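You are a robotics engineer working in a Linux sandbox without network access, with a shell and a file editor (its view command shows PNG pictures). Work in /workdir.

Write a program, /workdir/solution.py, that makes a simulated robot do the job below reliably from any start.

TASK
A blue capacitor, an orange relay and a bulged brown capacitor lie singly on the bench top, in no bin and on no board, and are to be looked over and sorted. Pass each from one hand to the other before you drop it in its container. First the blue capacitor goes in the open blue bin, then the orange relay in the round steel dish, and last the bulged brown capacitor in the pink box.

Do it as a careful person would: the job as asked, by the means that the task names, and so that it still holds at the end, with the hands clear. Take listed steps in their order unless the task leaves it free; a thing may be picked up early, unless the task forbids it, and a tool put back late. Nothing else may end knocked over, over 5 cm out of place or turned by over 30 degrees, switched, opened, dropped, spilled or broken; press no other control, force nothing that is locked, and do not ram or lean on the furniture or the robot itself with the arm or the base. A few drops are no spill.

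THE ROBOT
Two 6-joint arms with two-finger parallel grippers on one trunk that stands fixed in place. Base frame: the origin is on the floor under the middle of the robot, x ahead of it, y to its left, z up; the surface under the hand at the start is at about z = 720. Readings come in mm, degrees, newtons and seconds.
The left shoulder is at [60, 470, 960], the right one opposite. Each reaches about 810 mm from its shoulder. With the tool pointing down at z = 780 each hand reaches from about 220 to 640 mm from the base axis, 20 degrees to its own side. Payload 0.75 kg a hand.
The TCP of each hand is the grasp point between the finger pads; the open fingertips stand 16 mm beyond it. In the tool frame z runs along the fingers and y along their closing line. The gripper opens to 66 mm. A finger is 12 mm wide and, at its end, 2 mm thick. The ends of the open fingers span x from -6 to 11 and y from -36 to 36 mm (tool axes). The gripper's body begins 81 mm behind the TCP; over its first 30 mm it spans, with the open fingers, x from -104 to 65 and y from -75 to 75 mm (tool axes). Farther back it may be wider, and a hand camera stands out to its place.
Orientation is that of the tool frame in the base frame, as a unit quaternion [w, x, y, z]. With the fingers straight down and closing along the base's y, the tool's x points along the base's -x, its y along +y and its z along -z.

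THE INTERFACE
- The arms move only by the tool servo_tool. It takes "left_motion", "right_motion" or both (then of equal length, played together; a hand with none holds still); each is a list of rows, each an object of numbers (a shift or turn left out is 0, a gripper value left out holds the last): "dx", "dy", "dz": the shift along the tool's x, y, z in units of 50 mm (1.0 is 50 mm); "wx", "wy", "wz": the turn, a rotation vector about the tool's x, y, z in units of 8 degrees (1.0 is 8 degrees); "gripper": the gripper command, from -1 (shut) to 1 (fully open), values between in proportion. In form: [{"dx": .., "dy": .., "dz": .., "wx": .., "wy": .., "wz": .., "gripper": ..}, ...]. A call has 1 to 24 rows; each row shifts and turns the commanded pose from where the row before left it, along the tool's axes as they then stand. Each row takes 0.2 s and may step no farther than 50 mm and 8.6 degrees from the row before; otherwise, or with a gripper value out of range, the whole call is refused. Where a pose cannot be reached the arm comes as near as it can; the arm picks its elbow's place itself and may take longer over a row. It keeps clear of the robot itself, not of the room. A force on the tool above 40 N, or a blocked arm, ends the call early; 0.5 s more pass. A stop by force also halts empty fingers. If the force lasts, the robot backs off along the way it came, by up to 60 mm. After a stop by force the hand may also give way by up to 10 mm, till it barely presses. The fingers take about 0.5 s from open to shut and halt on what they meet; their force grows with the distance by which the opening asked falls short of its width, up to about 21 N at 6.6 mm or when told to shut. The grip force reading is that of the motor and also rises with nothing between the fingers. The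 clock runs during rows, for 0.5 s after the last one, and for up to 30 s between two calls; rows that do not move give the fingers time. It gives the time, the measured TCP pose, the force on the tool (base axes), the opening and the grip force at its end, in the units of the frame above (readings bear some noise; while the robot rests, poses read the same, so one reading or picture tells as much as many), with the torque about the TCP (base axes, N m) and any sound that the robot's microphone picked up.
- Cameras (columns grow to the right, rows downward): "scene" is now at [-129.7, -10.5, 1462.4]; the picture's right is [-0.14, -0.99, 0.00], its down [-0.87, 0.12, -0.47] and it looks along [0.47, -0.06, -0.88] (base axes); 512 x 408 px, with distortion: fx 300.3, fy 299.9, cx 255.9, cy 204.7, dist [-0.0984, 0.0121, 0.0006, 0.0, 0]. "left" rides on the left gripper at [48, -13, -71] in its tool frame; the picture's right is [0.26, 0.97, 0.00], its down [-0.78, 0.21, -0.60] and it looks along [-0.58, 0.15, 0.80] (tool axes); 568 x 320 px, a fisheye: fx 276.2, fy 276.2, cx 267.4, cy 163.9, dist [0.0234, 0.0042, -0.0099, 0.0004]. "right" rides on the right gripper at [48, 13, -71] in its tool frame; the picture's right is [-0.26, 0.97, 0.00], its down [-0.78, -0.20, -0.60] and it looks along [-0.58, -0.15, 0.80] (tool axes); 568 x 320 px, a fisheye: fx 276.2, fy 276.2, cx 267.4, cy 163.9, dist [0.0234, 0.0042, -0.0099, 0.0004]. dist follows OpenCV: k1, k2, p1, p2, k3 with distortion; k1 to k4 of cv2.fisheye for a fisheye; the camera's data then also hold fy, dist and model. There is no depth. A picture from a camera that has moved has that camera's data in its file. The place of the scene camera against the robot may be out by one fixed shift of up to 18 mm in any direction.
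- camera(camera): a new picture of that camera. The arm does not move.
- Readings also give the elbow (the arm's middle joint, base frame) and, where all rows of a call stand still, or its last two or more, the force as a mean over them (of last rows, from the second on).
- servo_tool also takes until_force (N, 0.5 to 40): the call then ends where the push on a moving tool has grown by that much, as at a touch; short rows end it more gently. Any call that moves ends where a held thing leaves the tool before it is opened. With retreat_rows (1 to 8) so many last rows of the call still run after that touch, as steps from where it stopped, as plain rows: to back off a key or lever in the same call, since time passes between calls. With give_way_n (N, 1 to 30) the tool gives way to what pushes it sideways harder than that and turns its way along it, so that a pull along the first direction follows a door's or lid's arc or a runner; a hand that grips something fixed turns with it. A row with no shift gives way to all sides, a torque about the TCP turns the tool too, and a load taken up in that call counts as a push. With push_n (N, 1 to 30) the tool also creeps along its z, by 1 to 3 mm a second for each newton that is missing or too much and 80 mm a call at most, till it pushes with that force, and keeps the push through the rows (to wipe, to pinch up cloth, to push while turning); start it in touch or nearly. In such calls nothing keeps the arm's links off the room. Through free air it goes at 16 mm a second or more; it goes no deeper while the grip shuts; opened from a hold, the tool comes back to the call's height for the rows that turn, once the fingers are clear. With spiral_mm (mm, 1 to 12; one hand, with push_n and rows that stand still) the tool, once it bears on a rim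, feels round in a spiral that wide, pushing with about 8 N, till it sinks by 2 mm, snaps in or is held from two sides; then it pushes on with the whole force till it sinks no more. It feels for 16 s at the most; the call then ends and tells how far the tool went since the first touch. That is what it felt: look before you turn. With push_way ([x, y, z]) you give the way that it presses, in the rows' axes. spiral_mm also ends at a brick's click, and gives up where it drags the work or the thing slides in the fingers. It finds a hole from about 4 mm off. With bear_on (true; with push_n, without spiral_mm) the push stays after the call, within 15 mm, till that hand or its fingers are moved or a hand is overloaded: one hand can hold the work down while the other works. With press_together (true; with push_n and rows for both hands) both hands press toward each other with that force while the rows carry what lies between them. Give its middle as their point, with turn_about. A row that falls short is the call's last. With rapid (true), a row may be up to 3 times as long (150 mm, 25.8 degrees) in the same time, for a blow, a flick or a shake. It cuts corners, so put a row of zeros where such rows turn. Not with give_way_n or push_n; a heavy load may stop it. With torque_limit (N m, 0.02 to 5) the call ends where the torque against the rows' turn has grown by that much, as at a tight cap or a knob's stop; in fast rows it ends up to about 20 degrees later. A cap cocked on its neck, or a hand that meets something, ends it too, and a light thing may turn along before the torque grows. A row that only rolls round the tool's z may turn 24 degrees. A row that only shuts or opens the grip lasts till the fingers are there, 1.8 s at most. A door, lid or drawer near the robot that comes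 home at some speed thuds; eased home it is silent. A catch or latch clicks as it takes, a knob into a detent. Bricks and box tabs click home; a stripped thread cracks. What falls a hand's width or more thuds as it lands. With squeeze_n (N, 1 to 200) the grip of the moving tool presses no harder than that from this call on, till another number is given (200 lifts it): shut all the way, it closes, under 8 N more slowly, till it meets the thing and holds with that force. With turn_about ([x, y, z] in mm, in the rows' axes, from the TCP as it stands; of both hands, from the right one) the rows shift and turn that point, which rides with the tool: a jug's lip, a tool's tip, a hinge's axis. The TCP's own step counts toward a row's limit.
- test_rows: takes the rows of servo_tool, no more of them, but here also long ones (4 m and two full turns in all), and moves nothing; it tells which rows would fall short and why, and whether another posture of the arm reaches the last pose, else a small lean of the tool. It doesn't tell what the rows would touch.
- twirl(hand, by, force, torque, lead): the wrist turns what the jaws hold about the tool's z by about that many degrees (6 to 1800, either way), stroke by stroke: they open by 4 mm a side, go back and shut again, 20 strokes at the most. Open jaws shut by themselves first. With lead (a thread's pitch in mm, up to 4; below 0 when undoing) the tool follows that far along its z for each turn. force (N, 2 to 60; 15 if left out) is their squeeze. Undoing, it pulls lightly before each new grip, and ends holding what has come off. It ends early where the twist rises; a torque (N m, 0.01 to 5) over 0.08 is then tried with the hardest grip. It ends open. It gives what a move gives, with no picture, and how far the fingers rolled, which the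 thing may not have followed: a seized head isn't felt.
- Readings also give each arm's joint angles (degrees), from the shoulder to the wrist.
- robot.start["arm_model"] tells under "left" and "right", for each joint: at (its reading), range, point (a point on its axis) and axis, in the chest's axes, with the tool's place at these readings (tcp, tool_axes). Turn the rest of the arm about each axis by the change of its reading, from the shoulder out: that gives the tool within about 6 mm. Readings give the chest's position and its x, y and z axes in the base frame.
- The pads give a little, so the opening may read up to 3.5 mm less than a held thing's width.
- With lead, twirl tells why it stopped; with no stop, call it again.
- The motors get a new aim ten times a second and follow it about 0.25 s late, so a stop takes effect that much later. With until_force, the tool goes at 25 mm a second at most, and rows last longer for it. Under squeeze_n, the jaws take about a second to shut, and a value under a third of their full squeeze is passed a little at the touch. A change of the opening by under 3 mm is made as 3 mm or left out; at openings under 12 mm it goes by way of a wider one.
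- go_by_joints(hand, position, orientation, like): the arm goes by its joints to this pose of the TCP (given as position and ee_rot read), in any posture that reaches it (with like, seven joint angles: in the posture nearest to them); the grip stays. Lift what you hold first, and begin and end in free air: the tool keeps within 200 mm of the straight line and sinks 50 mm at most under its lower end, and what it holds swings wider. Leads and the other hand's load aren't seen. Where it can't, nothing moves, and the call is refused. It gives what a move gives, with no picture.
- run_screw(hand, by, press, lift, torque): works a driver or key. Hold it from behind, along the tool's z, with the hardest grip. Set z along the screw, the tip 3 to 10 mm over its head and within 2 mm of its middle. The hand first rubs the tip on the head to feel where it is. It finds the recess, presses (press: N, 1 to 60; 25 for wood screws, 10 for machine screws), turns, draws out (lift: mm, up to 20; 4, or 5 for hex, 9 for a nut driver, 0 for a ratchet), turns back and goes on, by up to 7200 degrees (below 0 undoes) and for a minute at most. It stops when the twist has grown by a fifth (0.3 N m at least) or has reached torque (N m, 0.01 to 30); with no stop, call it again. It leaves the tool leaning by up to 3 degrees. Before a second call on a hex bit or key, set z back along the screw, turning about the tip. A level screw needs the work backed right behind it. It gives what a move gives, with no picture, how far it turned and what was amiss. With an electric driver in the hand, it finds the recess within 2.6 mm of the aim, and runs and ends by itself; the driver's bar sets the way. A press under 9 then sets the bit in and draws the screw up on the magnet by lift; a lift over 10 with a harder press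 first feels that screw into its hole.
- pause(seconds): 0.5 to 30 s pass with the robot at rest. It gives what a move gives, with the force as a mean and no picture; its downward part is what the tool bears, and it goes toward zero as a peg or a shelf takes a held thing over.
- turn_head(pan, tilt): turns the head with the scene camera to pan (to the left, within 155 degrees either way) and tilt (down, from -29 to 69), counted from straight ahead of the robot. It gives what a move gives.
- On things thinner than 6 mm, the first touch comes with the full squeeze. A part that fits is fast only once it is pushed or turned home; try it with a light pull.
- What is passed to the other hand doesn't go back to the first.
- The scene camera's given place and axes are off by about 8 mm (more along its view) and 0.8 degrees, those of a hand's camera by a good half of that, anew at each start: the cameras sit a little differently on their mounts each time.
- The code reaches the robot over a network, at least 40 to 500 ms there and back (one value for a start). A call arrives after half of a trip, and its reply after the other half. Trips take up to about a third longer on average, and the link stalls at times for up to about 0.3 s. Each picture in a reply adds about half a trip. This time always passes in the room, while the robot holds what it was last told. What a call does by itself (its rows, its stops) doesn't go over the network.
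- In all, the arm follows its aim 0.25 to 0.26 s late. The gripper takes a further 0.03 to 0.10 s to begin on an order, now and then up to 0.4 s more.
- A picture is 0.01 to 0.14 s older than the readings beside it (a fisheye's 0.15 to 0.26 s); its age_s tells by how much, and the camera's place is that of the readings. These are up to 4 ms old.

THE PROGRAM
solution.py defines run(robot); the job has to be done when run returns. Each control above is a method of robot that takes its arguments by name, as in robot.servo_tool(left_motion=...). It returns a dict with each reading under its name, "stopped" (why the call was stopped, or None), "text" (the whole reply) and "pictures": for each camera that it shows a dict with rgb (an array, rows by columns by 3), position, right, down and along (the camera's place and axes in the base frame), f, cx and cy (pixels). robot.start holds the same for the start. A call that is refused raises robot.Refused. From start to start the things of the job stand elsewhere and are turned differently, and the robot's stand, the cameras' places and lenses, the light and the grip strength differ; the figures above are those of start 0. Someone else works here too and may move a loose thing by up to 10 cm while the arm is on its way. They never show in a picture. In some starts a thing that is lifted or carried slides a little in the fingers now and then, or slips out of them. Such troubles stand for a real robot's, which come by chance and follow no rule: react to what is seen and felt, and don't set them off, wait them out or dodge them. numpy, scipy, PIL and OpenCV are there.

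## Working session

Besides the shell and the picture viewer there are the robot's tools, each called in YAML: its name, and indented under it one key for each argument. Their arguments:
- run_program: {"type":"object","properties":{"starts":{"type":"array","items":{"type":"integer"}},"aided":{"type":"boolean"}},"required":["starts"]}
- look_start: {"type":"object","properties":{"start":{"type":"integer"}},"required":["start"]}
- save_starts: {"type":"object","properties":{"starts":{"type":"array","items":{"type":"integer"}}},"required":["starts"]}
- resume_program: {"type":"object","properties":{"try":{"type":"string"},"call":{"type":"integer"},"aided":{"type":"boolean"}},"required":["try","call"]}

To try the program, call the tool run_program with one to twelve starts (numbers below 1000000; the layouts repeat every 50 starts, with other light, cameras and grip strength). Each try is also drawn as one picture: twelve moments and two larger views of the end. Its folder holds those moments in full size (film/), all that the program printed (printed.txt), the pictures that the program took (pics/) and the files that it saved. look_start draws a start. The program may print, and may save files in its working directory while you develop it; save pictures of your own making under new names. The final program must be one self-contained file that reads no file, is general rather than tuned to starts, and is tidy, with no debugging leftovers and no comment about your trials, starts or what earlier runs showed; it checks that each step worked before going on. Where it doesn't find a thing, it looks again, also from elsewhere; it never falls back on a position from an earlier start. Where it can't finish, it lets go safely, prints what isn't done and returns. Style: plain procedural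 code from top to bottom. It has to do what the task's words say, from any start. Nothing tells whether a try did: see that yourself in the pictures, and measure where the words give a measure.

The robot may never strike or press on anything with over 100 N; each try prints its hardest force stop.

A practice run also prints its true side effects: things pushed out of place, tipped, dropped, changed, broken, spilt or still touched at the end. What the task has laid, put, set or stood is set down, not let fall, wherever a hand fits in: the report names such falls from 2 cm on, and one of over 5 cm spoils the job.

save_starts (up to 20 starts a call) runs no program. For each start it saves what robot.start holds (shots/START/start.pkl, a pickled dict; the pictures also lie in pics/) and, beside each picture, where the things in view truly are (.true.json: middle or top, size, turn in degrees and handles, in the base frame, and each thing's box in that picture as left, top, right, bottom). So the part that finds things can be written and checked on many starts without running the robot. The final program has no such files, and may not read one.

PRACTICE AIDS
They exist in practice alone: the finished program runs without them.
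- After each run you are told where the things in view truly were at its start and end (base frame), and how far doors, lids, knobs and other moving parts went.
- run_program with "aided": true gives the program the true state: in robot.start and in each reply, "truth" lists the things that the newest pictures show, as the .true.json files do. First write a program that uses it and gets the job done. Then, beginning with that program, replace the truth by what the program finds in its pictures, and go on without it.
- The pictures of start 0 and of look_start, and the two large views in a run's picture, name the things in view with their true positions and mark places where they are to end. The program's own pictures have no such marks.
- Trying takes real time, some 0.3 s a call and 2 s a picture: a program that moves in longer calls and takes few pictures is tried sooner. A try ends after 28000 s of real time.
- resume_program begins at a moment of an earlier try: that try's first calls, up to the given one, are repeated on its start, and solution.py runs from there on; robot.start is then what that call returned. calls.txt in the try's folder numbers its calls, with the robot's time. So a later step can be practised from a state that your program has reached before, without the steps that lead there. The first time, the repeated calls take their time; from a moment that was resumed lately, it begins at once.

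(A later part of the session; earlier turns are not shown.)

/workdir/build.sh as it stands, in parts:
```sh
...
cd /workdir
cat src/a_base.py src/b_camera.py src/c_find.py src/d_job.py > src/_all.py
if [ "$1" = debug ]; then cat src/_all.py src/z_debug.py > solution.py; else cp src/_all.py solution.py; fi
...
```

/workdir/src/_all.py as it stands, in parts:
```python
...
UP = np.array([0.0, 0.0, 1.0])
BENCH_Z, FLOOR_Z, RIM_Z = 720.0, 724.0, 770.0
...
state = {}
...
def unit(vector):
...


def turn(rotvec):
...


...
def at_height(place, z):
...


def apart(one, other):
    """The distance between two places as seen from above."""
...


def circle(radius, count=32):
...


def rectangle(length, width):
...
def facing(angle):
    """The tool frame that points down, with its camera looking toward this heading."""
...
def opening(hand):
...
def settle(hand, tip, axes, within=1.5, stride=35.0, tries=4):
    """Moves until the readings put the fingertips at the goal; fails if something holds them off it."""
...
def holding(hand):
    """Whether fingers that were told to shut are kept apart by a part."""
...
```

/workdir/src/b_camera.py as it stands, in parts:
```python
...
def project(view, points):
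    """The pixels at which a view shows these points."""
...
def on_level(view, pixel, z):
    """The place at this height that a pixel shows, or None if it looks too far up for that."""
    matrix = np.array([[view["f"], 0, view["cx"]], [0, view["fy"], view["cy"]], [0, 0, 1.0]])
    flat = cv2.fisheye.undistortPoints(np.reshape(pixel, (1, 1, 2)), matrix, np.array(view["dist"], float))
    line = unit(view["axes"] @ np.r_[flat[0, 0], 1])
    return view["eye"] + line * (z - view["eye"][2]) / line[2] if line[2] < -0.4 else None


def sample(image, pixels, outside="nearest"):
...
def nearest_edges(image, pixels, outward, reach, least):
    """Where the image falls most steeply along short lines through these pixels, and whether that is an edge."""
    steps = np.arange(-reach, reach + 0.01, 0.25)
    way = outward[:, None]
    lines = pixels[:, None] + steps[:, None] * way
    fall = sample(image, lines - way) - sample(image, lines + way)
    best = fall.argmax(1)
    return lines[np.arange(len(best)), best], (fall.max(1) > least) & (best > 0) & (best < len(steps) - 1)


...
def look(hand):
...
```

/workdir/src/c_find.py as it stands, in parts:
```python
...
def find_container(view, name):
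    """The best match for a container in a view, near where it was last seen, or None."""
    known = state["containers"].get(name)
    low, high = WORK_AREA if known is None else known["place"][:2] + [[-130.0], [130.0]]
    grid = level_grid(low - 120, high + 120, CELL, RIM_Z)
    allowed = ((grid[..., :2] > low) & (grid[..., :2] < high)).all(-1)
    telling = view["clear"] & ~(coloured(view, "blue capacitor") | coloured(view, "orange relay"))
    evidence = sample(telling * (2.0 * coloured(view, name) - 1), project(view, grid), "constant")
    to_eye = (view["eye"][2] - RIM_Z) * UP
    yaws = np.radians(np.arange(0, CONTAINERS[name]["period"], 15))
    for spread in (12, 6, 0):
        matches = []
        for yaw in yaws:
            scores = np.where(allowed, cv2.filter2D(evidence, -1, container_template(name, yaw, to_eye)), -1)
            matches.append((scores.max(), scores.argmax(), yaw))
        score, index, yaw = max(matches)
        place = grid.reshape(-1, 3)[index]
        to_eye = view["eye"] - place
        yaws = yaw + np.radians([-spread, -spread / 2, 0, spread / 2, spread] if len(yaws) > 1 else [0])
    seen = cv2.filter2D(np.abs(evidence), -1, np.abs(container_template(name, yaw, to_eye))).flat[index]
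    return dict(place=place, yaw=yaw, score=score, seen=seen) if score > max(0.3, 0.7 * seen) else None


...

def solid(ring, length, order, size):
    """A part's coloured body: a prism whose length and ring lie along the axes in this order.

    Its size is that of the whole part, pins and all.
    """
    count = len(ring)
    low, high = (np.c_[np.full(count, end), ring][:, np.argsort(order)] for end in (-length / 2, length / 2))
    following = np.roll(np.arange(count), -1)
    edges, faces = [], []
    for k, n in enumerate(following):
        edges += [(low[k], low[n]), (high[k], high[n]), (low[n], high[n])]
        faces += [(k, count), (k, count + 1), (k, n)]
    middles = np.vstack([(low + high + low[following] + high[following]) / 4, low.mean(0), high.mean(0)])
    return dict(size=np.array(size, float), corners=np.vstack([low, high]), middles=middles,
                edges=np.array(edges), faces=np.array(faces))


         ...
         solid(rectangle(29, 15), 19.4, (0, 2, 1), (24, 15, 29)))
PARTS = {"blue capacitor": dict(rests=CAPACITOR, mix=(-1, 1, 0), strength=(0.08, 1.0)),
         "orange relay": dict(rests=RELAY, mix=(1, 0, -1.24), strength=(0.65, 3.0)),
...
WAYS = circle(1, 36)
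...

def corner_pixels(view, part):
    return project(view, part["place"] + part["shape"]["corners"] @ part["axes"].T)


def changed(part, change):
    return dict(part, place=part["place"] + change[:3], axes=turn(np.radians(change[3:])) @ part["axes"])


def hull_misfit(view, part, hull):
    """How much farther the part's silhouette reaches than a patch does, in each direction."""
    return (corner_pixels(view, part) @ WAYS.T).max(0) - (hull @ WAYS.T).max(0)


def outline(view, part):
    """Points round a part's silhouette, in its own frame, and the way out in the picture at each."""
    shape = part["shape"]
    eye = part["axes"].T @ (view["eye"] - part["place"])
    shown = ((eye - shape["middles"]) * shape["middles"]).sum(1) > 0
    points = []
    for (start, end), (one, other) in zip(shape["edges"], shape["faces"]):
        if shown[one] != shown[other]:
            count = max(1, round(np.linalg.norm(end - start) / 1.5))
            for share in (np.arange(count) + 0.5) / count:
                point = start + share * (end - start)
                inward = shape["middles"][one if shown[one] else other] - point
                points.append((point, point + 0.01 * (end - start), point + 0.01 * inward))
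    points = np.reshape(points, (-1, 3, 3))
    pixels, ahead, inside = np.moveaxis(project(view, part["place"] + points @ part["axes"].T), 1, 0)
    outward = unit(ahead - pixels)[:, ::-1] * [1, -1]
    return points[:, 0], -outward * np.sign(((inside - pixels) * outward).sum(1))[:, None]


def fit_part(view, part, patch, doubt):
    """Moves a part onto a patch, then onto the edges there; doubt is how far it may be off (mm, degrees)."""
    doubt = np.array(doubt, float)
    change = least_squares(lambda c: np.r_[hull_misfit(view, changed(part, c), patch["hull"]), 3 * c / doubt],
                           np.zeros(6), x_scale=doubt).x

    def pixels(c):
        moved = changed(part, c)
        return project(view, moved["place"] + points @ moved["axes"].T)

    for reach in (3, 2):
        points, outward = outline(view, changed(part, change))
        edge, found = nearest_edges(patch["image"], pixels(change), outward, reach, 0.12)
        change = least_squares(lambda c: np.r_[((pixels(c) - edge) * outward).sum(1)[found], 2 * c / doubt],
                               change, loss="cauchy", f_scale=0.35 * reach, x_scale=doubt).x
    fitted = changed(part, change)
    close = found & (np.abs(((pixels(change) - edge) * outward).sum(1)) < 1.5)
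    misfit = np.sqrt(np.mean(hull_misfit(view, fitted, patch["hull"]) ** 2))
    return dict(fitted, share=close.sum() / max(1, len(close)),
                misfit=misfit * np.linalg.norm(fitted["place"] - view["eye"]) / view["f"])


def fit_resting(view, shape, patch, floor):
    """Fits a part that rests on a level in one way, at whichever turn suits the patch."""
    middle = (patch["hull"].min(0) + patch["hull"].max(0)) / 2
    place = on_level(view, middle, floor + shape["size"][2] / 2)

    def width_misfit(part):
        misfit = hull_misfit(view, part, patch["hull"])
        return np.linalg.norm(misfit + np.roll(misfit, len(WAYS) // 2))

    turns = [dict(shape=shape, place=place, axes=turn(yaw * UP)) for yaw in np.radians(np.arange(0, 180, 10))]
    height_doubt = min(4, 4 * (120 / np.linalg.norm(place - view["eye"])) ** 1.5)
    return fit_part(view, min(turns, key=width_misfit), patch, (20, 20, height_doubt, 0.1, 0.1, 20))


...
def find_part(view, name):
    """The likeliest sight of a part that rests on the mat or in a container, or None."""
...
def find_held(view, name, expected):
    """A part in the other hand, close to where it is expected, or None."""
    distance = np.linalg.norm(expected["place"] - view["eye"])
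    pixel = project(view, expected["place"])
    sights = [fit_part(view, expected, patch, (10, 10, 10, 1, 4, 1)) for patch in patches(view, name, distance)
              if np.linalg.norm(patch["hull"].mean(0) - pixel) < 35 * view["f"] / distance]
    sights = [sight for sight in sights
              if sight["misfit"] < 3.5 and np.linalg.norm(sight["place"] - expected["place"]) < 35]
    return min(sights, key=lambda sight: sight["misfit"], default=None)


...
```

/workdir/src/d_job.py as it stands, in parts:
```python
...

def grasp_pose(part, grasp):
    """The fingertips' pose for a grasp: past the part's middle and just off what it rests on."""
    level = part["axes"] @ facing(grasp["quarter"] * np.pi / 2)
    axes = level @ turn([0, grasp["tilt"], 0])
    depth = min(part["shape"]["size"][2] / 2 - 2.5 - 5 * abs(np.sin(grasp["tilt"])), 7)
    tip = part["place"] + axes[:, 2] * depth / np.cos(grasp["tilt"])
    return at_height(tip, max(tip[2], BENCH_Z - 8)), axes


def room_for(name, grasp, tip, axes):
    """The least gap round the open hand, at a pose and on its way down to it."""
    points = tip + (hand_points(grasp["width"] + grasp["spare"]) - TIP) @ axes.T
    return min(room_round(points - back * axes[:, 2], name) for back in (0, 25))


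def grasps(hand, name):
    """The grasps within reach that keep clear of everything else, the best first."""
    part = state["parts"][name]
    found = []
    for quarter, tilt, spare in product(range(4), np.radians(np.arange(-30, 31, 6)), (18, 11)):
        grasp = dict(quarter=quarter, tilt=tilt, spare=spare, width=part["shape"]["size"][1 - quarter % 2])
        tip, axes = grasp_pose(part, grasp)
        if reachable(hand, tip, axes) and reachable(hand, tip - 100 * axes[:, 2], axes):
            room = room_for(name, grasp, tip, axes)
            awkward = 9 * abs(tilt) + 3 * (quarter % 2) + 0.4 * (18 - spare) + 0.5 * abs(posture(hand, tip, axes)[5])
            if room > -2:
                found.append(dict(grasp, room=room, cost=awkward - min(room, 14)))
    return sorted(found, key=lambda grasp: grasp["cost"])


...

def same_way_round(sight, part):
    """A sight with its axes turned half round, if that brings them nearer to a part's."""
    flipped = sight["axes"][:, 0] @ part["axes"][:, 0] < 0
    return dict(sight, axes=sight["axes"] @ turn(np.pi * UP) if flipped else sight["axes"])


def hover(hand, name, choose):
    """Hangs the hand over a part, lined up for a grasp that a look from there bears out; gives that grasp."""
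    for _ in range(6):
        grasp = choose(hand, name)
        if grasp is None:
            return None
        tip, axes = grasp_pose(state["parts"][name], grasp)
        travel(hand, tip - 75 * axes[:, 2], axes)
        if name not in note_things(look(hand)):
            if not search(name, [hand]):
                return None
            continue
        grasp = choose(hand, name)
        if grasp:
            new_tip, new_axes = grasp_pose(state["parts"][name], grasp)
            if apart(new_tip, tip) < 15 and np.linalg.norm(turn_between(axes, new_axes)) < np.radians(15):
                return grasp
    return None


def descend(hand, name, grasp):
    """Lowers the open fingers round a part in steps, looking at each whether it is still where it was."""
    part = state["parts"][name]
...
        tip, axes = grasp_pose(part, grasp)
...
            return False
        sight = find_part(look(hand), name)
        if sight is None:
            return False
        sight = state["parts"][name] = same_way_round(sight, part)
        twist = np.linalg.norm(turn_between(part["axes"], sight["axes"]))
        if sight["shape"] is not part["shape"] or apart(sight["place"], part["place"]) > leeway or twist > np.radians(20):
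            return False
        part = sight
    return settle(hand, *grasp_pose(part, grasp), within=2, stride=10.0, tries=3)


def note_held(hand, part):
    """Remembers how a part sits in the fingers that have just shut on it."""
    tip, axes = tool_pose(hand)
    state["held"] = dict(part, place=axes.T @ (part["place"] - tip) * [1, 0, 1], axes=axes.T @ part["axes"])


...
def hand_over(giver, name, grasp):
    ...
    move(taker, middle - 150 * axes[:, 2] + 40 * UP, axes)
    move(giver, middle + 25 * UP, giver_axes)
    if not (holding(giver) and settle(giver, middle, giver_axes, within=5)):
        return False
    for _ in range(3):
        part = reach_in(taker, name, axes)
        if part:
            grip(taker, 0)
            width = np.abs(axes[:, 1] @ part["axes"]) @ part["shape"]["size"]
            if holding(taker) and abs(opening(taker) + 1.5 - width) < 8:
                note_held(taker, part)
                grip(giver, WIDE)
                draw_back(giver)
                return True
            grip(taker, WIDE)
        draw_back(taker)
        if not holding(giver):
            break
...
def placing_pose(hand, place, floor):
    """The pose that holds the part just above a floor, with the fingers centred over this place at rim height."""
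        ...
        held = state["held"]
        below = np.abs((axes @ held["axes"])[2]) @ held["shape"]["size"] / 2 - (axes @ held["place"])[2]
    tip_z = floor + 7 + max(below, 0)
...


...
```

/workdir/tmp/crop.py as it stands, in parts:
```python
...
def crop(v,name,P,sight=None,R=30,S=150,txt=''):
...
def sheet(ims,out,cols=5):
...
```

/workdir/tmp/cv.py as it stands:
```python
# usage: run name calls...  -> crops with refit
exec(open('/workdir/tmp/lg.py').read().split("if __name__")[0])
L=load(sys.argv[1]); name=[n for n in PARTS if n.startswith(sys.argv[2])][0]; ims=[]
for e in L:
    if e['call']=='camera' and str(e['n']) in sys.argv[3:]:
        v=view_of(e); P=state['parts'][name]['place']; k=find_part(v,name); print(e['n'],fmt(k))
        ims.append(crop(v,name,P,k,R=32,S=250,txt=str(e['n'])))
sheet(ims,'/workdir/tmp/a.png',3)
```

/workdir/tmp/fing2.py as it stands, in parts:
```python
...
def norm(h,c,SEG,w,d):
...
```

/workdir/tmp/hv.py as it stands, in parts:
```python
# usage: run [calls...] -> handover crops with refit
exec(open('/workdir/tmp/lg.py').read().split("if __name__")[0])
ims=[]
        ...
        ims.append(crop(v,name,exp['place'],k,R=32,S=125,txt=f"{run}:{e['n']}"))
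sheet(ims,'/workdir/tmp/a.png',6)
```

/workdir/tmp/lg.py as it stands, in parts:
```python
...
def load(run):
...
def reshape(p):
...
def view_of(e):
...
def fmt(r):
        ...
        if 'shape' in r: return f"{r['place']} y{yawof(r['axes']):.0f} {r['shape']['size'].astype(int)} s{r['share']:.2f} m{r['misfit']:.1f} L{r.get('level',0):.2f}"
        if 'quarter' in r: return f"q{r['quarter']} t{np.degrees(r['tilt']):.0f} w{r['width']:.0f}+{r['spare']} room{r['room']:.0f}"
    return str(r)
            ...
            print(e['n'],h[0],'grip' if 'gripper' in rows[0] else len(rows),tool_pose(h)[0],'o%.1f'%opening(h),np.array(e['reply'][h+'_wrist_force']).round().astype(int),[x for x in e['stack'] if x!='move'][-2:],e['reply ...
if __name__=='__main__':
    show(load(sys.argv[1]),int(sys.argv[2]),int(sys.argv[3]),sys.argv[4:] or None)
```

run_program:
  starts: [3]

```text
start 3: the program ran to its end; ended at 626 s after 445 calls; force stops 0; side effects: none; picture: runs/010_start3/film.png
truly, at the start (base frame, mm): blue capacitor middle [326.0, -110.0, 729.0], turned -90.0 degrees; blue parts bin middle [341.0, 186.0, 745.0], turned -110.0 degrees; orange relay middle [370.0, -56.0, 727.0], turned -60.0 degrees; steel dish middle [471.0, -65.0, 745.0], turned -6.0 degrees; bulged brown capacitor middle [306.0, 0.0, 729.0], turned -90.0 degrees; pink antistatic box middle [424.0, -191.0, 745.0], turned 178.0 degrees; parts scale tare button middle [554.0, 185.0, 739.0], slid to -0.0 (shut 0.0, open 2.0); board brush middle [560.0, 80.0, 736.0], turned 0.0 degrees; flux remover spray button middle [670.0, 85.0, 862.0], slid to -0.0 (shut 0.0, open 3.0); job card middle [590.0, -80.0, 720.0], turned -93.0 degrees; sponge middle [580.0, -260.0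, 736.0]; flux remover can middle [670.0, 85.0, 785.0], turned -90.0 degrees; parts scale middle [640.0, 240.0, 729.0], turned -90.0 degrees
truly, at the end (base frame, mm): blue capacitor middle [345.0, 191.0, 733.0], turned 135.0 degrees; blue parts bin middle [341.0, 186.0, 745.0], turned -110.0 degrees; orange relay middle [376.0, -12.0, 727.0], turned 123.0 degrees; steel dish middle [471.0, -65.0, 745.0], turned -6.0 degrees; bulged brown capacitor middle [306.0, 0.0, 729.0], turned -90.0 degrees; pink antistatic box middle [424.0, -191.0, 745.0], turned 178.0 degrees; blue wiping cloth middle [482.0, -642.0, 801.0], its own corners [[360.0, -516.0, 801.0], [355.0, -755.0, 802.0], [597.0, -762.0, 801.0], [601.0, -523.0, 801.0]], 100% lying open; sponge middle [580.0, -260.0, 736.0]; red control board middle [575.0, 560.0, 727.0], turned -90.0 degrees; parts scale middle [640.0, 240.0, 729.0], turned -90.0 degrees; top cabinet drawer middle [474.0, -640.0, 670.0], slid to 0.0 (shut 0.0, open 420.0); board brush middle [560.0, 80.0, 736.0], turned 0.0 degrees
truly, parts that move: parts scale tare button slides from 0 (shut) to 2 (open) mm: -0 at the start, -0 to -0 on the way, -0 at the end; flux remover spray button slides from 0 (shut) to 3 (open) mm: -0 at the start, -0 to -0 on the way, -0 at the end; green start button slides from 0 (shut) to 3 (open) mm: -0 at the start, -0 to -0 on the way, -0 at the end; top cabinet drawer slides from 0 (shut) to 420 (open) mm: 0 at the start, 0 to 0 on the way, 0 at the end; print button slides from 0 (shut) to 3 (open) mm: -0 at the start, -0 to -0 on the way, -0 at the end; label printer switch turns from 0 (shut) to 60 (open) degrees: 0 at the start, 0 to 0 on the way, 0 at the end
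The blue capacitor is in the blue bin.
FAILED put_in ['left', 'orange relay', 'steel dish'] 103
FAILED descend ['left', 'orange relay'] 122
FAILED descend ['left', 'orange relay'] 129
FAILED descend ['left', 'orange relay'] 139
FAILED descend ['left', 'orange relay'] 148
FAILED pick ['left', 'orange relay'] 150
FAILED descend ['left', 'orange relay'] 161
FAILED descend ['left', 'orange relay'] 170
FAILED descend ['left', 'orange relay'] 182
FAILED descend ['left', 'orange relay'] 190
FAILED pick ['left', 'orange relay'] 192
FAILED settle ['left'] 202
FAILED descend ['left', 'orange relay'] 202
FAILED descend ['left', 'orange relay'] 209
FAILED descend ['left', 'orange relay'] 221
FAILED descend ['left', 'orange relay'] 233
FAILED pick ['left', 'orange relay'] 235
FAILED descend ['left', 'orange relay'] 249
FAILED descend ['left', 'orange relay'] 259
FAILED descend ['left', 'orange relay'] 266
FAILED descend ['left', 'orange relay'] 275
FAILED pick ['left', 'orange relay'] 277
FAILED descend ['left', 'orange relay'] 290
FAILED settle ['left'] 302
FAILED descend ['left', 'orange relay'] 302
FAILED descend ['left', 'orange relay'] 309
FAILED settle ['left'] 317
FAILED descend ['left', 'orange relay'] 317
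FAILED pick ['left', 'orange relay'] 319
FAILED descend ['left', 'orange relay'] 327
FAILED descend ['left', 'orange relay'] 342
FAILED descend ['left', 'orange relay'] 350
FAILED descend ['left', 'orange relay'] 358
FAILED pick ['left', 'orange relay'] 360
FAILED settle ['left'] 371
FAILED descend ['left', 'orange relay'] 371
FAILED descend ['left', 'orange relay'] 378
FAILED descend ['left', 'orange relay'] 387
FAILED descend ['left', 'orange relay'] 394
FAILED pick ['left', 'orange relay'] 396
FAILED descend ['left', 'orange relay'] 404
FAILED descend ['left', 'orange relay'] 416
FAILED settle ['left'] 424
FAILED descend ['left', 'orange relay'] 424
FAILED descend ['left', 'orange relay'] 441
FAILED pick ['left', 'orange relay'] 443
Not done: the orange relay is not known to be in the steel dish.
Not done: the brown capacitor is not known to be in the pink box.
calls 445 t 625.6
```

```bash
cd /workdir; python tmp/lg.py 10 24 56 'blue capacitor' 'blue bin' | cut -c1-110; python tmp/lg.py 10 98 148 'orange relay' 'steel dish' | grep -v "settle'" | cut -c1-110; python tmp/cv.py 10 or 116 119 122 126 129 139
```

```text
24 r 15 [355.2  -1.3 890.6] o16.3 [ 12   8 -10] ['sort_part', 'hand_over'] 
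25 r 2 [355.7  -0.2 875.5] o16.3 [-10  -8   7] ['hand_over', 'settle'] 
26 r 2 [356.1   0.1 868.6] o16.3 [-9 -8  7] ['hand_over', 'settle'] 
27 l 4 [358.6  70.8 885.2] o66.0 [-7  7  6] ['reach_in', 'settle'] 
28 l 2 [353.4  73.2 881.8] o66.0 [  9  -8 -11] ['reach_in', 'settle'] 
29 l 2 [355.6  71.8 890.2] o66.0 [-1  1 -9] ['reach_in', 'settle'] 
30 l 2 [356.4  71.  888.8] o66.0 [-8  6  7] ['reach_in', 'settle'] 
31 look left ['reach_in']
      find_held ['blue capacitor'] [351.8 -11.2 862.4] y-0 [28 18 18] s0.81 m0.8 L0.24
32 l 3 [351.3  27.5 872.7] o66.0 [-7  9  6] ['reach_in', 'settle'] 
33 look left ['reach_in']
      find_held ['blue capacitor'] [351.3  -7.2 863.7] y-0 [28 18 18] s0.84 m0.6 L0.24
34 l 2 [350.3   7.1 865.1] o66.0 [-7  8  5] ['reach_in', 'settle'] 
35 look left ['reach_in']
      find_held ['blue capacitor'] [351.   -6.1 863.9] y-0 [28 18 18] s0.86 m0.6 L0.24
36 l 3 [352.1 -13.8 862.3] o66.0 [-9 10  7] ['reach_in', 'settle'] 
      reach_in ['left', 'blue capacitor'] [351.   -6.1 863.9] y-0 [28 18 18] s0.86 m0.6 L0.24
37 l grip [352.4 -14.1 862. ] o27.4 [-4  6  7] ['sort_part', 'hand_over'] 
38 r grip [356.7   0.8 868.9] o66.0 [ 0 -1 -1] ['sort_part', 'hand_over'] 
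39 r 4 [356.1 -77.6 886.2] o66.0 [ 10   7 -11] ['sort_part', 'hand_over'] 
      hand_over ['right', 'blue capacitor'] True
40 r 16 [ 298.  -370.3  937.9] o66.0 [11  4  0] ['put_in', 'park'] 
41 r 1 [ 298.8 -371.2  937.9] o66.0 [ 0 -2  0] ['put_in', 'park'] 
42 l 18 [341.7 165.9 841.5] o27.1 [ 12 -12   1] ['sort_part', 'put_in'] 
43 l 2 [343.7 159.4 845.5] o27.1 [ 2  0 -3] ['put_in', 'settle'] 
44 look left ['put_in']
      find_container ['blue bin'] [348. 178.] y75 0.43/0.48
45 l 4 [349.2 177.6 785.5] o27.1 [ 0 -2  6] ['sort_part', 'put_in'] 
46 l 2 [346.  178.  784.7] o27.1 [ 10 -11  -1] ['put_in', 'settle'] 
47 l 2 [349.8 177.4 789.6] o27.1 [ 0  0 -3] ['put_in', 'settle'] 
48 l 2 [348.1 176.9 787. ] o27.1 [ 2 -1  6] ['put_in', 'settle'] 
49 look left ['put_in']
      find_container ['blue bin'] [342. 180.] y69 0.32/0.36
50 l 4 [348.7 177.9 823.9] o27.1 [ 0  0 -3] ['sort_part', 'put_in'] 
51 l 3 [341.8 179.3 788.1] o27.1 [ 3 -1  6] ['sort_part', 'put_in'] 
52 l 2 [341.5 180.3 786.3] o27.1 [-3  2  4] ['put_in', 'settle'] 
53 look left ['put_in']
      find_container ['blue bin'] [342. 180.] y69 0.36/0.37
54 l 2 [343.3 179.1 788. ] o27.1 [-11   9   2] ['put_in', 'settle'] 
55 l 2 [341.2 181.2 784.7] o27.1 [-1  1  3] ['put_in', 'settle'] 
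56 l 2 [343.4 179.6 787.6] o27.1 [-1  0 -3] ['put_in', 'settle'] 
      reach_in ['left', 'orange relay'] [367.3 -11.8 862.7] y0 [24 29 15] s0.54 m0.9 L1.17
99 l grip [367.2 -18.6 862.7] o22.8 [ 2  1 -4] ['sort_part', 'hand_over'] 
100 r grip [371.   -1.  866.6] o66.0 [ 0 -1  0] ['sort_part', 'hand_over'] 
101 r 4 [371.1 -82.  881.2] o66.0 [ 10   8 -12] ['sort_part', 'hand_over'] 
      hand_over ['right', 'orange relay'] True
102 r 16 [ 299.5 -366.8  937.4] o66.0 [13  4  2] ['put_in', 'park'] 
103 r 1 [ 298.9 -369.5  938.3] o66.0 [-8 -3 -6] ['put_in', 'park'] 
      put_in ['left', 'orange relay', 'steel dish'] False
104 l 24 [250.3 109.5 936.4] o22.8 [  9 -14   0] ['sort_part', 'set_down'] 
105 l 1 [250.3 110.  936.2] o22.8 [  9 -14  -1] ['sort_part', 'set_down'] 
106 look left ['set_down']
107 l 9 [373.9 -17.3 822.8] o22.8 [-14  23  -1] ['sort_part', 'set_down'] 
108 l 3 [374.4 -18.1 790.9] o22.8 [ 2 -3  6] ['sort_part', 'set_down'] 
111 l grip [375.2 -19.9 728.8] o32.9 [ 4 -6 -2] ['set_down', 'release'] 
112 l 7 [371.6 -14.4 815. ] o32.9 [ 0 -1 -8] ['set_down', 'release'] 
113 l grip [372.3 -14.2 815.6] o65.8 [ 3 -2 -8] ['set_down', 'release'] 
      release ['left', 'orange relay'] True
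      set_down ['left', 'orange relay'] None
114 l 2 [376.  -21.1 849.6] o65.8 [ 0  0 -7] ['sort_part', 'search'] 
115 look left ['search']
      find_container ['steel dish'] [472. -76.] y0 0.67/0.81
      find_part ['orange relay'] [371.1 -15.8 741.7] y33 [24 29 15] s0.70 m2.1 L0.97
      search ['orange relay'] True
      choose_grasp ['left', 'orange relay'] q2 t0 w29+18 room28
      choose_grasp ['left', 'orange relay'] q2 t0 w29+18 room28
116 l 13 [371.3 -14.5 810.7] o65.8 [ 3 -4  5] ['pick', 'hover'] 
117 look left ['hover']
      find_container ['steel dish'] [470. -78.] y0 0.70/0.82
      find_part ['orange relay'] [373.  -19.4 728. ] y33 [24 29 15] s0.75 m1.1 L0.98
      choose_grasp ['left', 'orange relay'] q2 t0 w29+18 room16
      hover ['left', 'orange relay'] q2 t0 w29+18 room16
118 l grip [371.2 -14.1 809.4] o46.8 [-5  9  2] ['sort_part', 'pick'] 
122 look left ['descend']
      find_part ['orange relay'] [371.2 -19.6 727.5] y33 [15 29 24] s0.88 m0.8 L1.04
      descend ['left', 'orange relay'] False
123 l 6 [370.2 -17.  820. ] o46.8 [ 1 -1 -8] ['sort_part', 'pick'] 
124 l grip [369.9 -17.2 822.5] o65.8 [ 0  0 -7] ['sort_part', 'pick'] 
      choose_grasp ['left', 'orange relay'] q2 t0 w29+18 room16
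125 l 3 [373.  -22.8 804.1] o65.8 [ 3 -3  6] ['pick', 'hover'] 
126 look left ['hover']
      find_container ['steel dish'] [470. -78.] y0 0.67/0.77
      find_part ['orange relay'] [372.6 -19.5 727.9] y33 [24 29 15] s0.75 m0.9 L0.94
      choose_grasp ['left', 'orange relay'] q2 t0 w29+18 room16
      hover ['left', 'orange relay'] q2 t0 w29+18 room16
127 l grip [372.7 -22.2 801.7] o46.8 [-8 13  2] ['sort_part', 'pick'] 
129 look left ['descend']
      find_part ['orange relay'] [371.5 -19.3 728.5] y33 [15 29 24] s0.88 m0.8 L0.95
      descend ['left', 'orange relay'] False
130 l 5 [372.9 -18.8 818.3] o46.8 [  6 -12  -6] ['sort_part', 'pick'] 
131 l grip [373.9 -19.7 820.6] o65.8 [ 16 -24  -4] ['sort_part', 'pick'] 
      choose_grasp ['left', 'orange relay'] q2 t0 w29+18 room16
132 l 2 [373.2 -19.  797.7] o65.8 [ 16 -23  -3] ['pick', 'hover'] 
133 look left ['hover']
      find_container ['steel dish'] [470. -78.] y0 0.69/0.81
      find_part ['orange relay'] [373.3 -18.8 732.7] y33 [15 29 24] s0.90 m0.8 L0.95
      choose_grasp ['left', 'orange relay'] q2 t0 w29+18 room18
      hover ['left', 'orange relay'] q2 t0 w29+18 room18
134 l grip [372.7 -19.7 797.7] o46.8 [ 14 -22  -3] ['sort_part', 'pick'] 
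137 look left ['descend']
      find_part ['orange relay'] [371.2 -19.3 728. ] y33 [15 29 24] s0.89 m0.9 L1.00
139 look left ['descend']
      find_part ['orange relay'] [371.9 -18.4 728.2] y33 [24 29 15] s0.62 m1.7 L1.22
      descend ['left', 'orange relay'] False
140 l 7 [369.  -18.8 820. ] o46.8 [ 0 -1 -8] ['sort_part', 'pick'] 
141 l grip [369.3 -19.8 824. ] o65.8 [-2  3 -6] ['sort_part', 'pick'] 
      choose_grasp ['left', 'orange relay'] q2 t0 w29+18 room17
142 l 3 [371.2 -17.9 802.5] o65.8 [ 0 -1  5] ['pick', 'hover'] 
143 look left ['hover']
      find_container ['steel dish'] [470. -78.] y0 0.69/0.80
      find_part ['orange relay'] [372.9 -19.  728.2] y33 [24 29 15] s0.73 m1.0 L0.97
      choose_grasp ['left', 'orange relay'] q2 t0 w29+18 room16
      hover ['left', 'orange relay'] q2 t0 w29+18 room16
144 l grip [370.9 -17.1 797.1] o46.8 [ 5 -9  4] ['sort_part', 'pick'] 
148 look left ['descend']
      find_part ['orange relay'] [371.2 -19.2 727.8] y33 [15 29 24] s0.88 m0.8 L1.03
      descend ['left', 'orange relay'] False
122 [371.2 -19.6 727.5] y33 [15 29 24] s0.88 m0.8 L1.04
126 [372.6 -19.5 727.9] y33 [24 29 15] s0.75 m0.9 L0.94
129 [371.5 -19.3 728.5] y33 [15 29 24] s0.88 m0.8 L0.95
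139 [371.9 -18.4 728.2] y33 [24 29 15] s0.62 m1.7 L1.22
```

```bash
cd /workdir; python tmp/lg.py 10 0 103 'steel dish' | grep -B1 "steel dish" | cut -c1-110 | head -30; python - <<'E'
exec(open('/workdir/tmp/lg.py').read().split("if __name__")[0])
L=load(10); ims=[]
for e in L:
    if e['call']=='camera' and e['n'] in (122,139,137) or e['call']=='camera' and 66<e['n']<84 and e['stack'][-1]=='descend':
        v=view_of(e); P=state['parts']['orange relay']['place']; k=find_part(v,'orange relay'); print(e['n'],fmt(k)); ims.append(crop(v,'orange relay',P,k,R=30,S=250,txt=str(e['n'])))
    if e['call']=='camera' and 90<e['n']<99:
        v=view_of(e); i=L.index(e) if 0 else [j for j,x in enumerate(L) if x is e][0]; k=reshape(L[i+1]['result']); ims.append(crop(v,'orange relay',k['place'],k,R=30,S=250,txt=str(e['n'])))
sheet(ims,'/workdir/tmp/a.png',3)
E
```

```text
10 look right []
      find_container ['steel dish'] [464. -82.] y0 0.80/0.96
--
49 look left ['put_in']
      find_container ['steel dish'] [510.   6.] y0 0.32/0.40
--
74 look right ['hover']
      find_container ['steel dish'] [470. -74.] y0 0.58/0.80
--
103 r 1 [ 298.9 -369.5  938.3] o66.0 [-8 -3 -6] ['put_in', 'park'] 
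      put_in ['left', 'orange relay', 'steel dish'] False
77 [369.5 -63.2 726.8] y29 [24 29 15] s0.79 m0.8 L1.24
79 [370.1 -62.7 726.7] y29 [24 29 15] s0.75 m0.4 L1.17
122 [371.2 -19.6 727.5] y33 [15 29 24] s0.88 m0.8 L1.04
137 [371.2 -19.3 728. ] y33 [15 29 24] s0.89 m0.9 L1.00
139 [371.9 -18.4 728.2] y33 [24 29 15] s0.62 m1.7 L1.22
```

View /workdir/tmp/a.png

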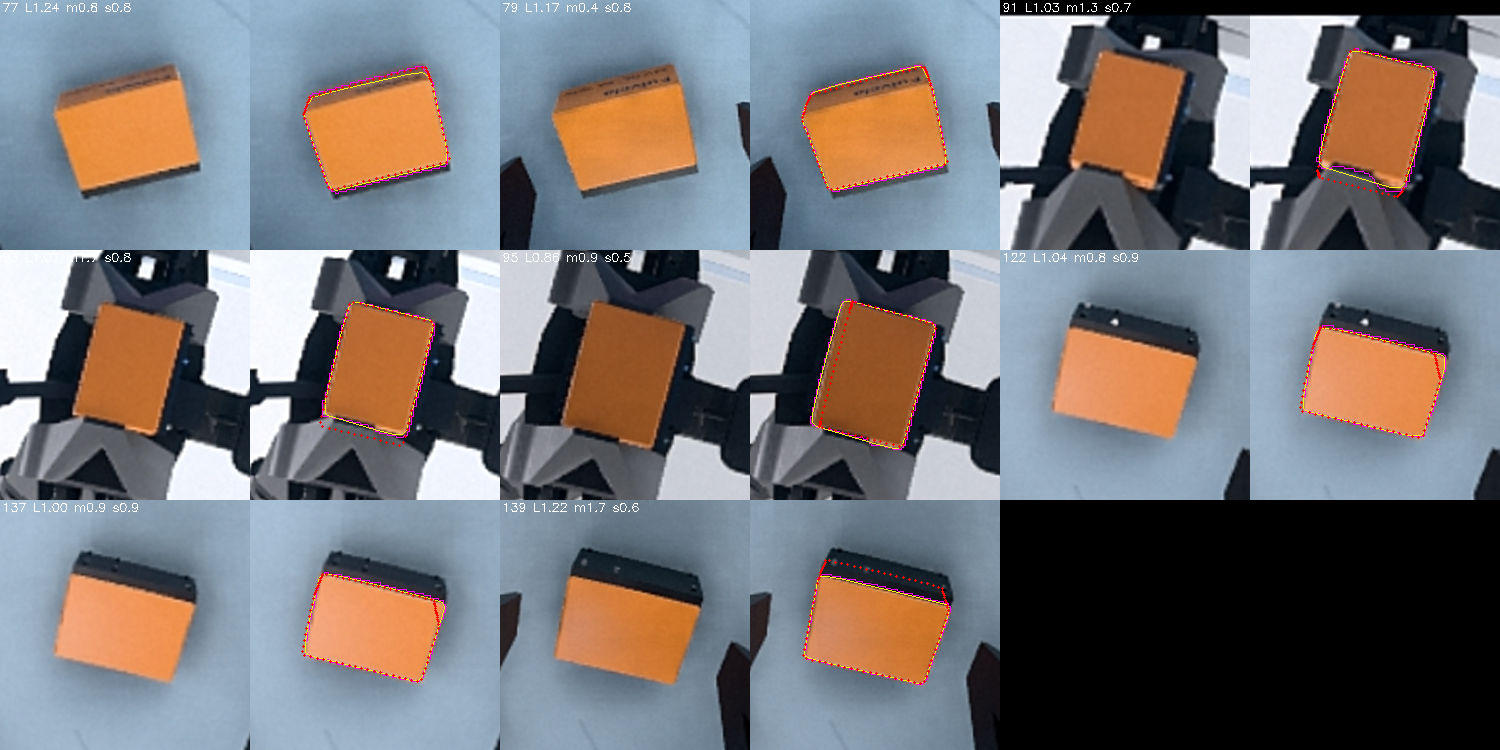

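```bash
cd /workdir; python - <<'E'
s=open('src/b_camera.py').read()
s=s.replace("if line[2] < -0.4 else None","if line[2] < -0.55 else None")
s=s.replace('''    best = fall.argmax(1)
''','''    best = (fall - 0.6 * np.maximum(sample(image, lines + 3 * way), 0)).argmax(1)
''')
s=s.replace('''    return lines[np.arange(len(best)), best], (fall.max(1) > least) & (best > 0) & (best < len(steps) - 1)''','''    each = np.arange(len(best))
    return lines[each, best], (fall[each, best] > least) & (best > 0) & (best < len(steps) - 1)''')
s=s.replace('Where the image falls most steeply along short lines through these pixels, and whether that is an edge.','Where the image falls off to its background on short lines through these pixels, and whether it does.')
open('src/b_camera.py','w').write(s)

s=open('src/c_find.py').read()
s=s.replace('''    to_eye = (view["eye"][2] - RIM_Z) * UP
''','''    to_eye = (view["eye"][2] - RIM_Z) * UP
    evidence *= np.linalg.norm(grid - view["eye"], axis=-1) < 2 * to_eye[2]
''')
s=s.replace('''    return dict(place=place, yaw=yaw, score=score, seen=seen) if score > max(0.3, 0.7 * seen) else None''','''    least = 0.25 if known and apart(place, known["place"]) < 25 else 0.5
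    return dict(place=place, yaw=yaw, score=score, seen=seen) if score > max(least, 0.7 * seen) else None''')
a=s.index('def solid'); b=s.index('PARTS = {')
s=s[:a]+'''def solid(ring, length, order, size, period, dark_end=False):
    """A part's coloured body at rest: a prism whose length and ring lie along the axes in this order.

    Its size is that of the whole part, pins and all; it looks the same after turning by its period.
    """
    count = len(ring)
    low, high = (np.c_[np.full(count, end), ring][:, np.argsort(order)] for end in (-length / 2, length / 2))
    following = np.roll(np.arange(count), -1)
    edges, faces = [], []
    for k, n in enumerate(following):
        edges += [(low[k], low[n]), (high[k], high[n]), (low[n], high[n])]
        faces += [(k, count), (k, count + 1), (k, n)]
    middles = np.vstack([(low + high + low[following] + high[following]) / 4, low.mean(0), high.mean(0)])
    return dict(size=np.array(size, float), period=period, edges=np.array(edges), faces=np.array(faces),
                middles=middles, coloured=np.r_[np.ones(count + 1, bool), not dark_end])


# The ways in which each part can rest, the likeliest first; and the mix of red, green and blue that
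# is strong on it, with the range of that strength on the bench.
CAPACITOR = (solid(circle(8.9), 23.7, (0, 1, 2), (28, 18, 18), 180),
             solid(circle(8.9), 23.7, (2, 0, 1), (18, 18, 28), 1))
RELAY = (solid(rectangle(29, 15), 19.4, (0, 1, 2), (24, 29, 15), 360, dark_end=True),
         solid(rectangle(29, 15), 19.4, (2, 1, 0), (15, 29, 24), 180),
         solid(rectangle(29, 15), 19.4, (0, 2, 1), (24, 15, 29), 360, dark_end=True))
'''+s[b:]
a=s.index('def corner_pixels'); b=s.index('def fit_part')
s=s[:a]+'''def changed(part, change):
    return dict(part, place=part["place"] + change[:3], axes=turn(np.radians(change[3:])) @ part["axes"])


def part_pixels(view, part, points):
    return project(view, part["place"] + points @ part["axes"].T)


def bounding_edges(view, part):
    """The edges round the coloured faces that a view shows of a part, and the middle of the face inside each."""
    shape = part["shape"]
    eye = part["axes"].T @ (view["eye"] - part["place"])
    shown = (shape["coloured"] & (((eye - shape["middles"]) * shape["middles"]).sum(1) > 0))[shape["faces"]]
    bounding = shown.sum(1) == 1
    return shape["edges"][bounding], shape["middles"][shape["faces"][bounding][shown[bounding]]]


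def hull_misfit(view, part, hull):
    """How much farther the part's colour should reach than a patch does, in each direction."""
    corners = bounding_edges(view, part)[0].reshape(-1, 3)
    pixels = part_pixels(view, part, np.vstack([corners, np.zeros(3)]))
    return (pixels @ WAYS.T).max(0) - (hull @ WAYS.T).max(0)


def outline(view, part):
    """Points round a part's colour, in its own frame, and the way out in the picture at each."""
    points = []
    for (start, end), middle in zip(*bounding_edges(view, part)):
        count = max(1, round(np.linalg.norm(end - start) / 1.5))
        for share in (np.arange(count) + 0.5) / count:
            point = start + share * (end - start)
            points.append((point, point + 0.01 * (end - start), point + 0.01 * (middle - point)))
    points = np.reshape(points, (-1, 3, 3))
    pixels, ahead, inside = np.moveaxis(part_pixels(view, part, points), 1, 0)
    outward = unit(ahead - pixels)[:, ::-1] * [1, -1]
    return points[:, 0], -outward * np.sign(((inside - pixels) * outward).sum(1))[:, None]


'''+s[b:]
s=s.replace('''        moved = changed(part, c)
        return project(view, moved["place"] + points @ moved["axes"].T)
''','''        return part_pixels(view, changed(part, c), points)
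''')
s=s.replace("np.radians(np.arange(0, 180, 10))]","np.radians(np.arange(0, shape[\"period\"], 10))]")
s=s.replace("(10, 10, 10, 1, 4, 1)","(10, 10, 10, 3, 4, 3)")
open('src/c_find.py','w').write(s)

s=open('src/d_job.py').read()
a=s.index('def grasp_pose'); b=s.index('def room_for')
s=s[:a]+'''def width_along(part, direction):
    return np.abs(direction @ part["axes"]) @ part["shape"]["size"]


def yaw_of(part):
    return np.arctan2(part["axes"][1, 0], part["axes"][0, 0])


def grasp_pose(part, grasp):
    """The fingertips' pose for a grasp: square to the part, past its middle and just off what it rests on."""
    quarters = np.round((grasp["yaw"] - yaw_of(part)) / (np.pi / 2))
    axes = facing(yaw_of(part) + quarters * np.pi / 2) @ turn([0, grasp["tilt"], 0])
    depth = min(part["shape"]["size"][2] / 2 - 2.5 - 5 * abs(np.sin(grasp["tilt"])), 7)
    tip = part["place"] + axes[:, 2] * depth / np.cos(grasp["tilt"])
    return at_height(tip, max(tip[2], BENCH_Z - 8)), axes


'''+s[b:]
s=s.replace('''        grasp = dict(quarter=quarter, tilt=tilt, spare=spare, width=part["shape"]["size"][1 - quarter % 2])''','''        width = part["shape"]["size"][1 - quarter % 2]
        grasp = dict(yaw=yaw_of(part) + quarter * np.pi / 2, tilt=tilt, width=width, spare=spare)''')
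a=s.index('def same_way_round'); b=s.index('def hover')
s=s[:a]+s[b:]
a=s.index('def descend'); b=s.index('def note_held')
s=s[:a]+'''def descend(hand, name, grasp):
    """Lowers the open fingers round a part in steps, looking at each whether it is still where it was."""
    tip, axes = grasp_pose(state["parts"][name], grasp)
    for height, leeway in ((50, 12), (18, 8)):
        if not settle(hand, tip - height * axes[:, 2], axes, within=2.5, stride=15.0, tries=3):
            return False
        part = find_part(look(hand), name)
        if part is None:
            return False
        state["parts"][name] = part
        if apart(grasp_pose(part, grasp)[0], tip) > leeway or width_along(part, axes[:, 1]) > grasp["width"] + 8:
            return False
        tip, axes = grasp_pose(part, grasp)
    return settle(hand, tip, axes, within=2, stride=10.0, tries=3)


'''+s[b:]
s=s.replace('''            width = np.abs(axes[:, 1] @ part["axes"]) @ part["shape"]["size"]
            if holding(taker) and abs(opening(taker) + 1.5 - width) < 8:''','''            if holding(taker) and abs(opening(taker) + 2 - width_along(part, axes[:, 1])) < 8:''')
s=s.replace('''        below = np.abs((axes @ held["axes"])[2]) @ held["shape"]["size"] / 2 - (axes @ held["place"])[2]''','''        below = width_along(held, axes[2]) / 2 - axes[2] @ held["place"]''')
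open('src/d_job.py','w').write(s)
s=open('tmp/lg.py').read()
s=s.replace("""if 'quarter' in r: return f"q{r['quarter']} t""","""if 'spare' in r: return f"y{np.degrees(r.get('yaw',0)):.0f} t""")
open('tmp/lg.py','w').write(s)
E
./build.sh debug; python tmp/cv.py 10 or 74 77 79 122 137 139; python tmp/hv.py 10
```

```text
74 [368.9 -64.1 727.4] y-151 [24 29 15] s0.70 m1.0 L1.20
77 [368.7 -63.6 726.4] y-151 [24 29 15] s0.70 m0.8 L1.24
79 [370.1 -62.6 726.7] y28 [24 29 15] s0.75 m0.4 L1.17
122 [374.  -17.9 730.2] y33 [24 29 15] s0.81 m0.5 L1.04
137 [373.7 -17.7 730.3] y33 [24 29 15] s0.97 m0.5 L1.00
139 [373.  -17.6 728.5] y33 [24 29 15] s0.70 m0.4 L1.22
10 31 [355.6  -6.1 869.9] -> [351.8  -9.8 862.4] y-0 [28 18 18] s0.80 m0.7 L0.24 [-0.  -0.7  1.9]
10 33 [351.8 -11.2 862.4] -> [351.3  -7.  863.7] y-0 [28 18 18] s0.74 m0.6 L0.24 [ 0.  -0.   0.1]
10 35 [351.3  -7.2 863.7] -> [351.1  -4.8 863.8] y-8 [28 18 18] s0.81 m0.6 L0.24 [-0.3 -7.8 -2.3]
10 91 [374.3  -6.1 870.9] -> [367.3   5.  863.3] y0 [24 29 15] s0.80 m1.7 L1.17 [-0.   0.   1.4]
10 93 [367.3   1.8 862.9] -> [366.3   3.2 862.3] y0 [24 29 15] s0.63 m1.8 L1.17 [-0.   0.3 -0.2]
10 95 [366.2   2.4 862.3] -> [367.4 -12.  862.7] y0 [24 29 15] s0.67 m0.9 L1.17 [-0.   0.3  0.2]
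```

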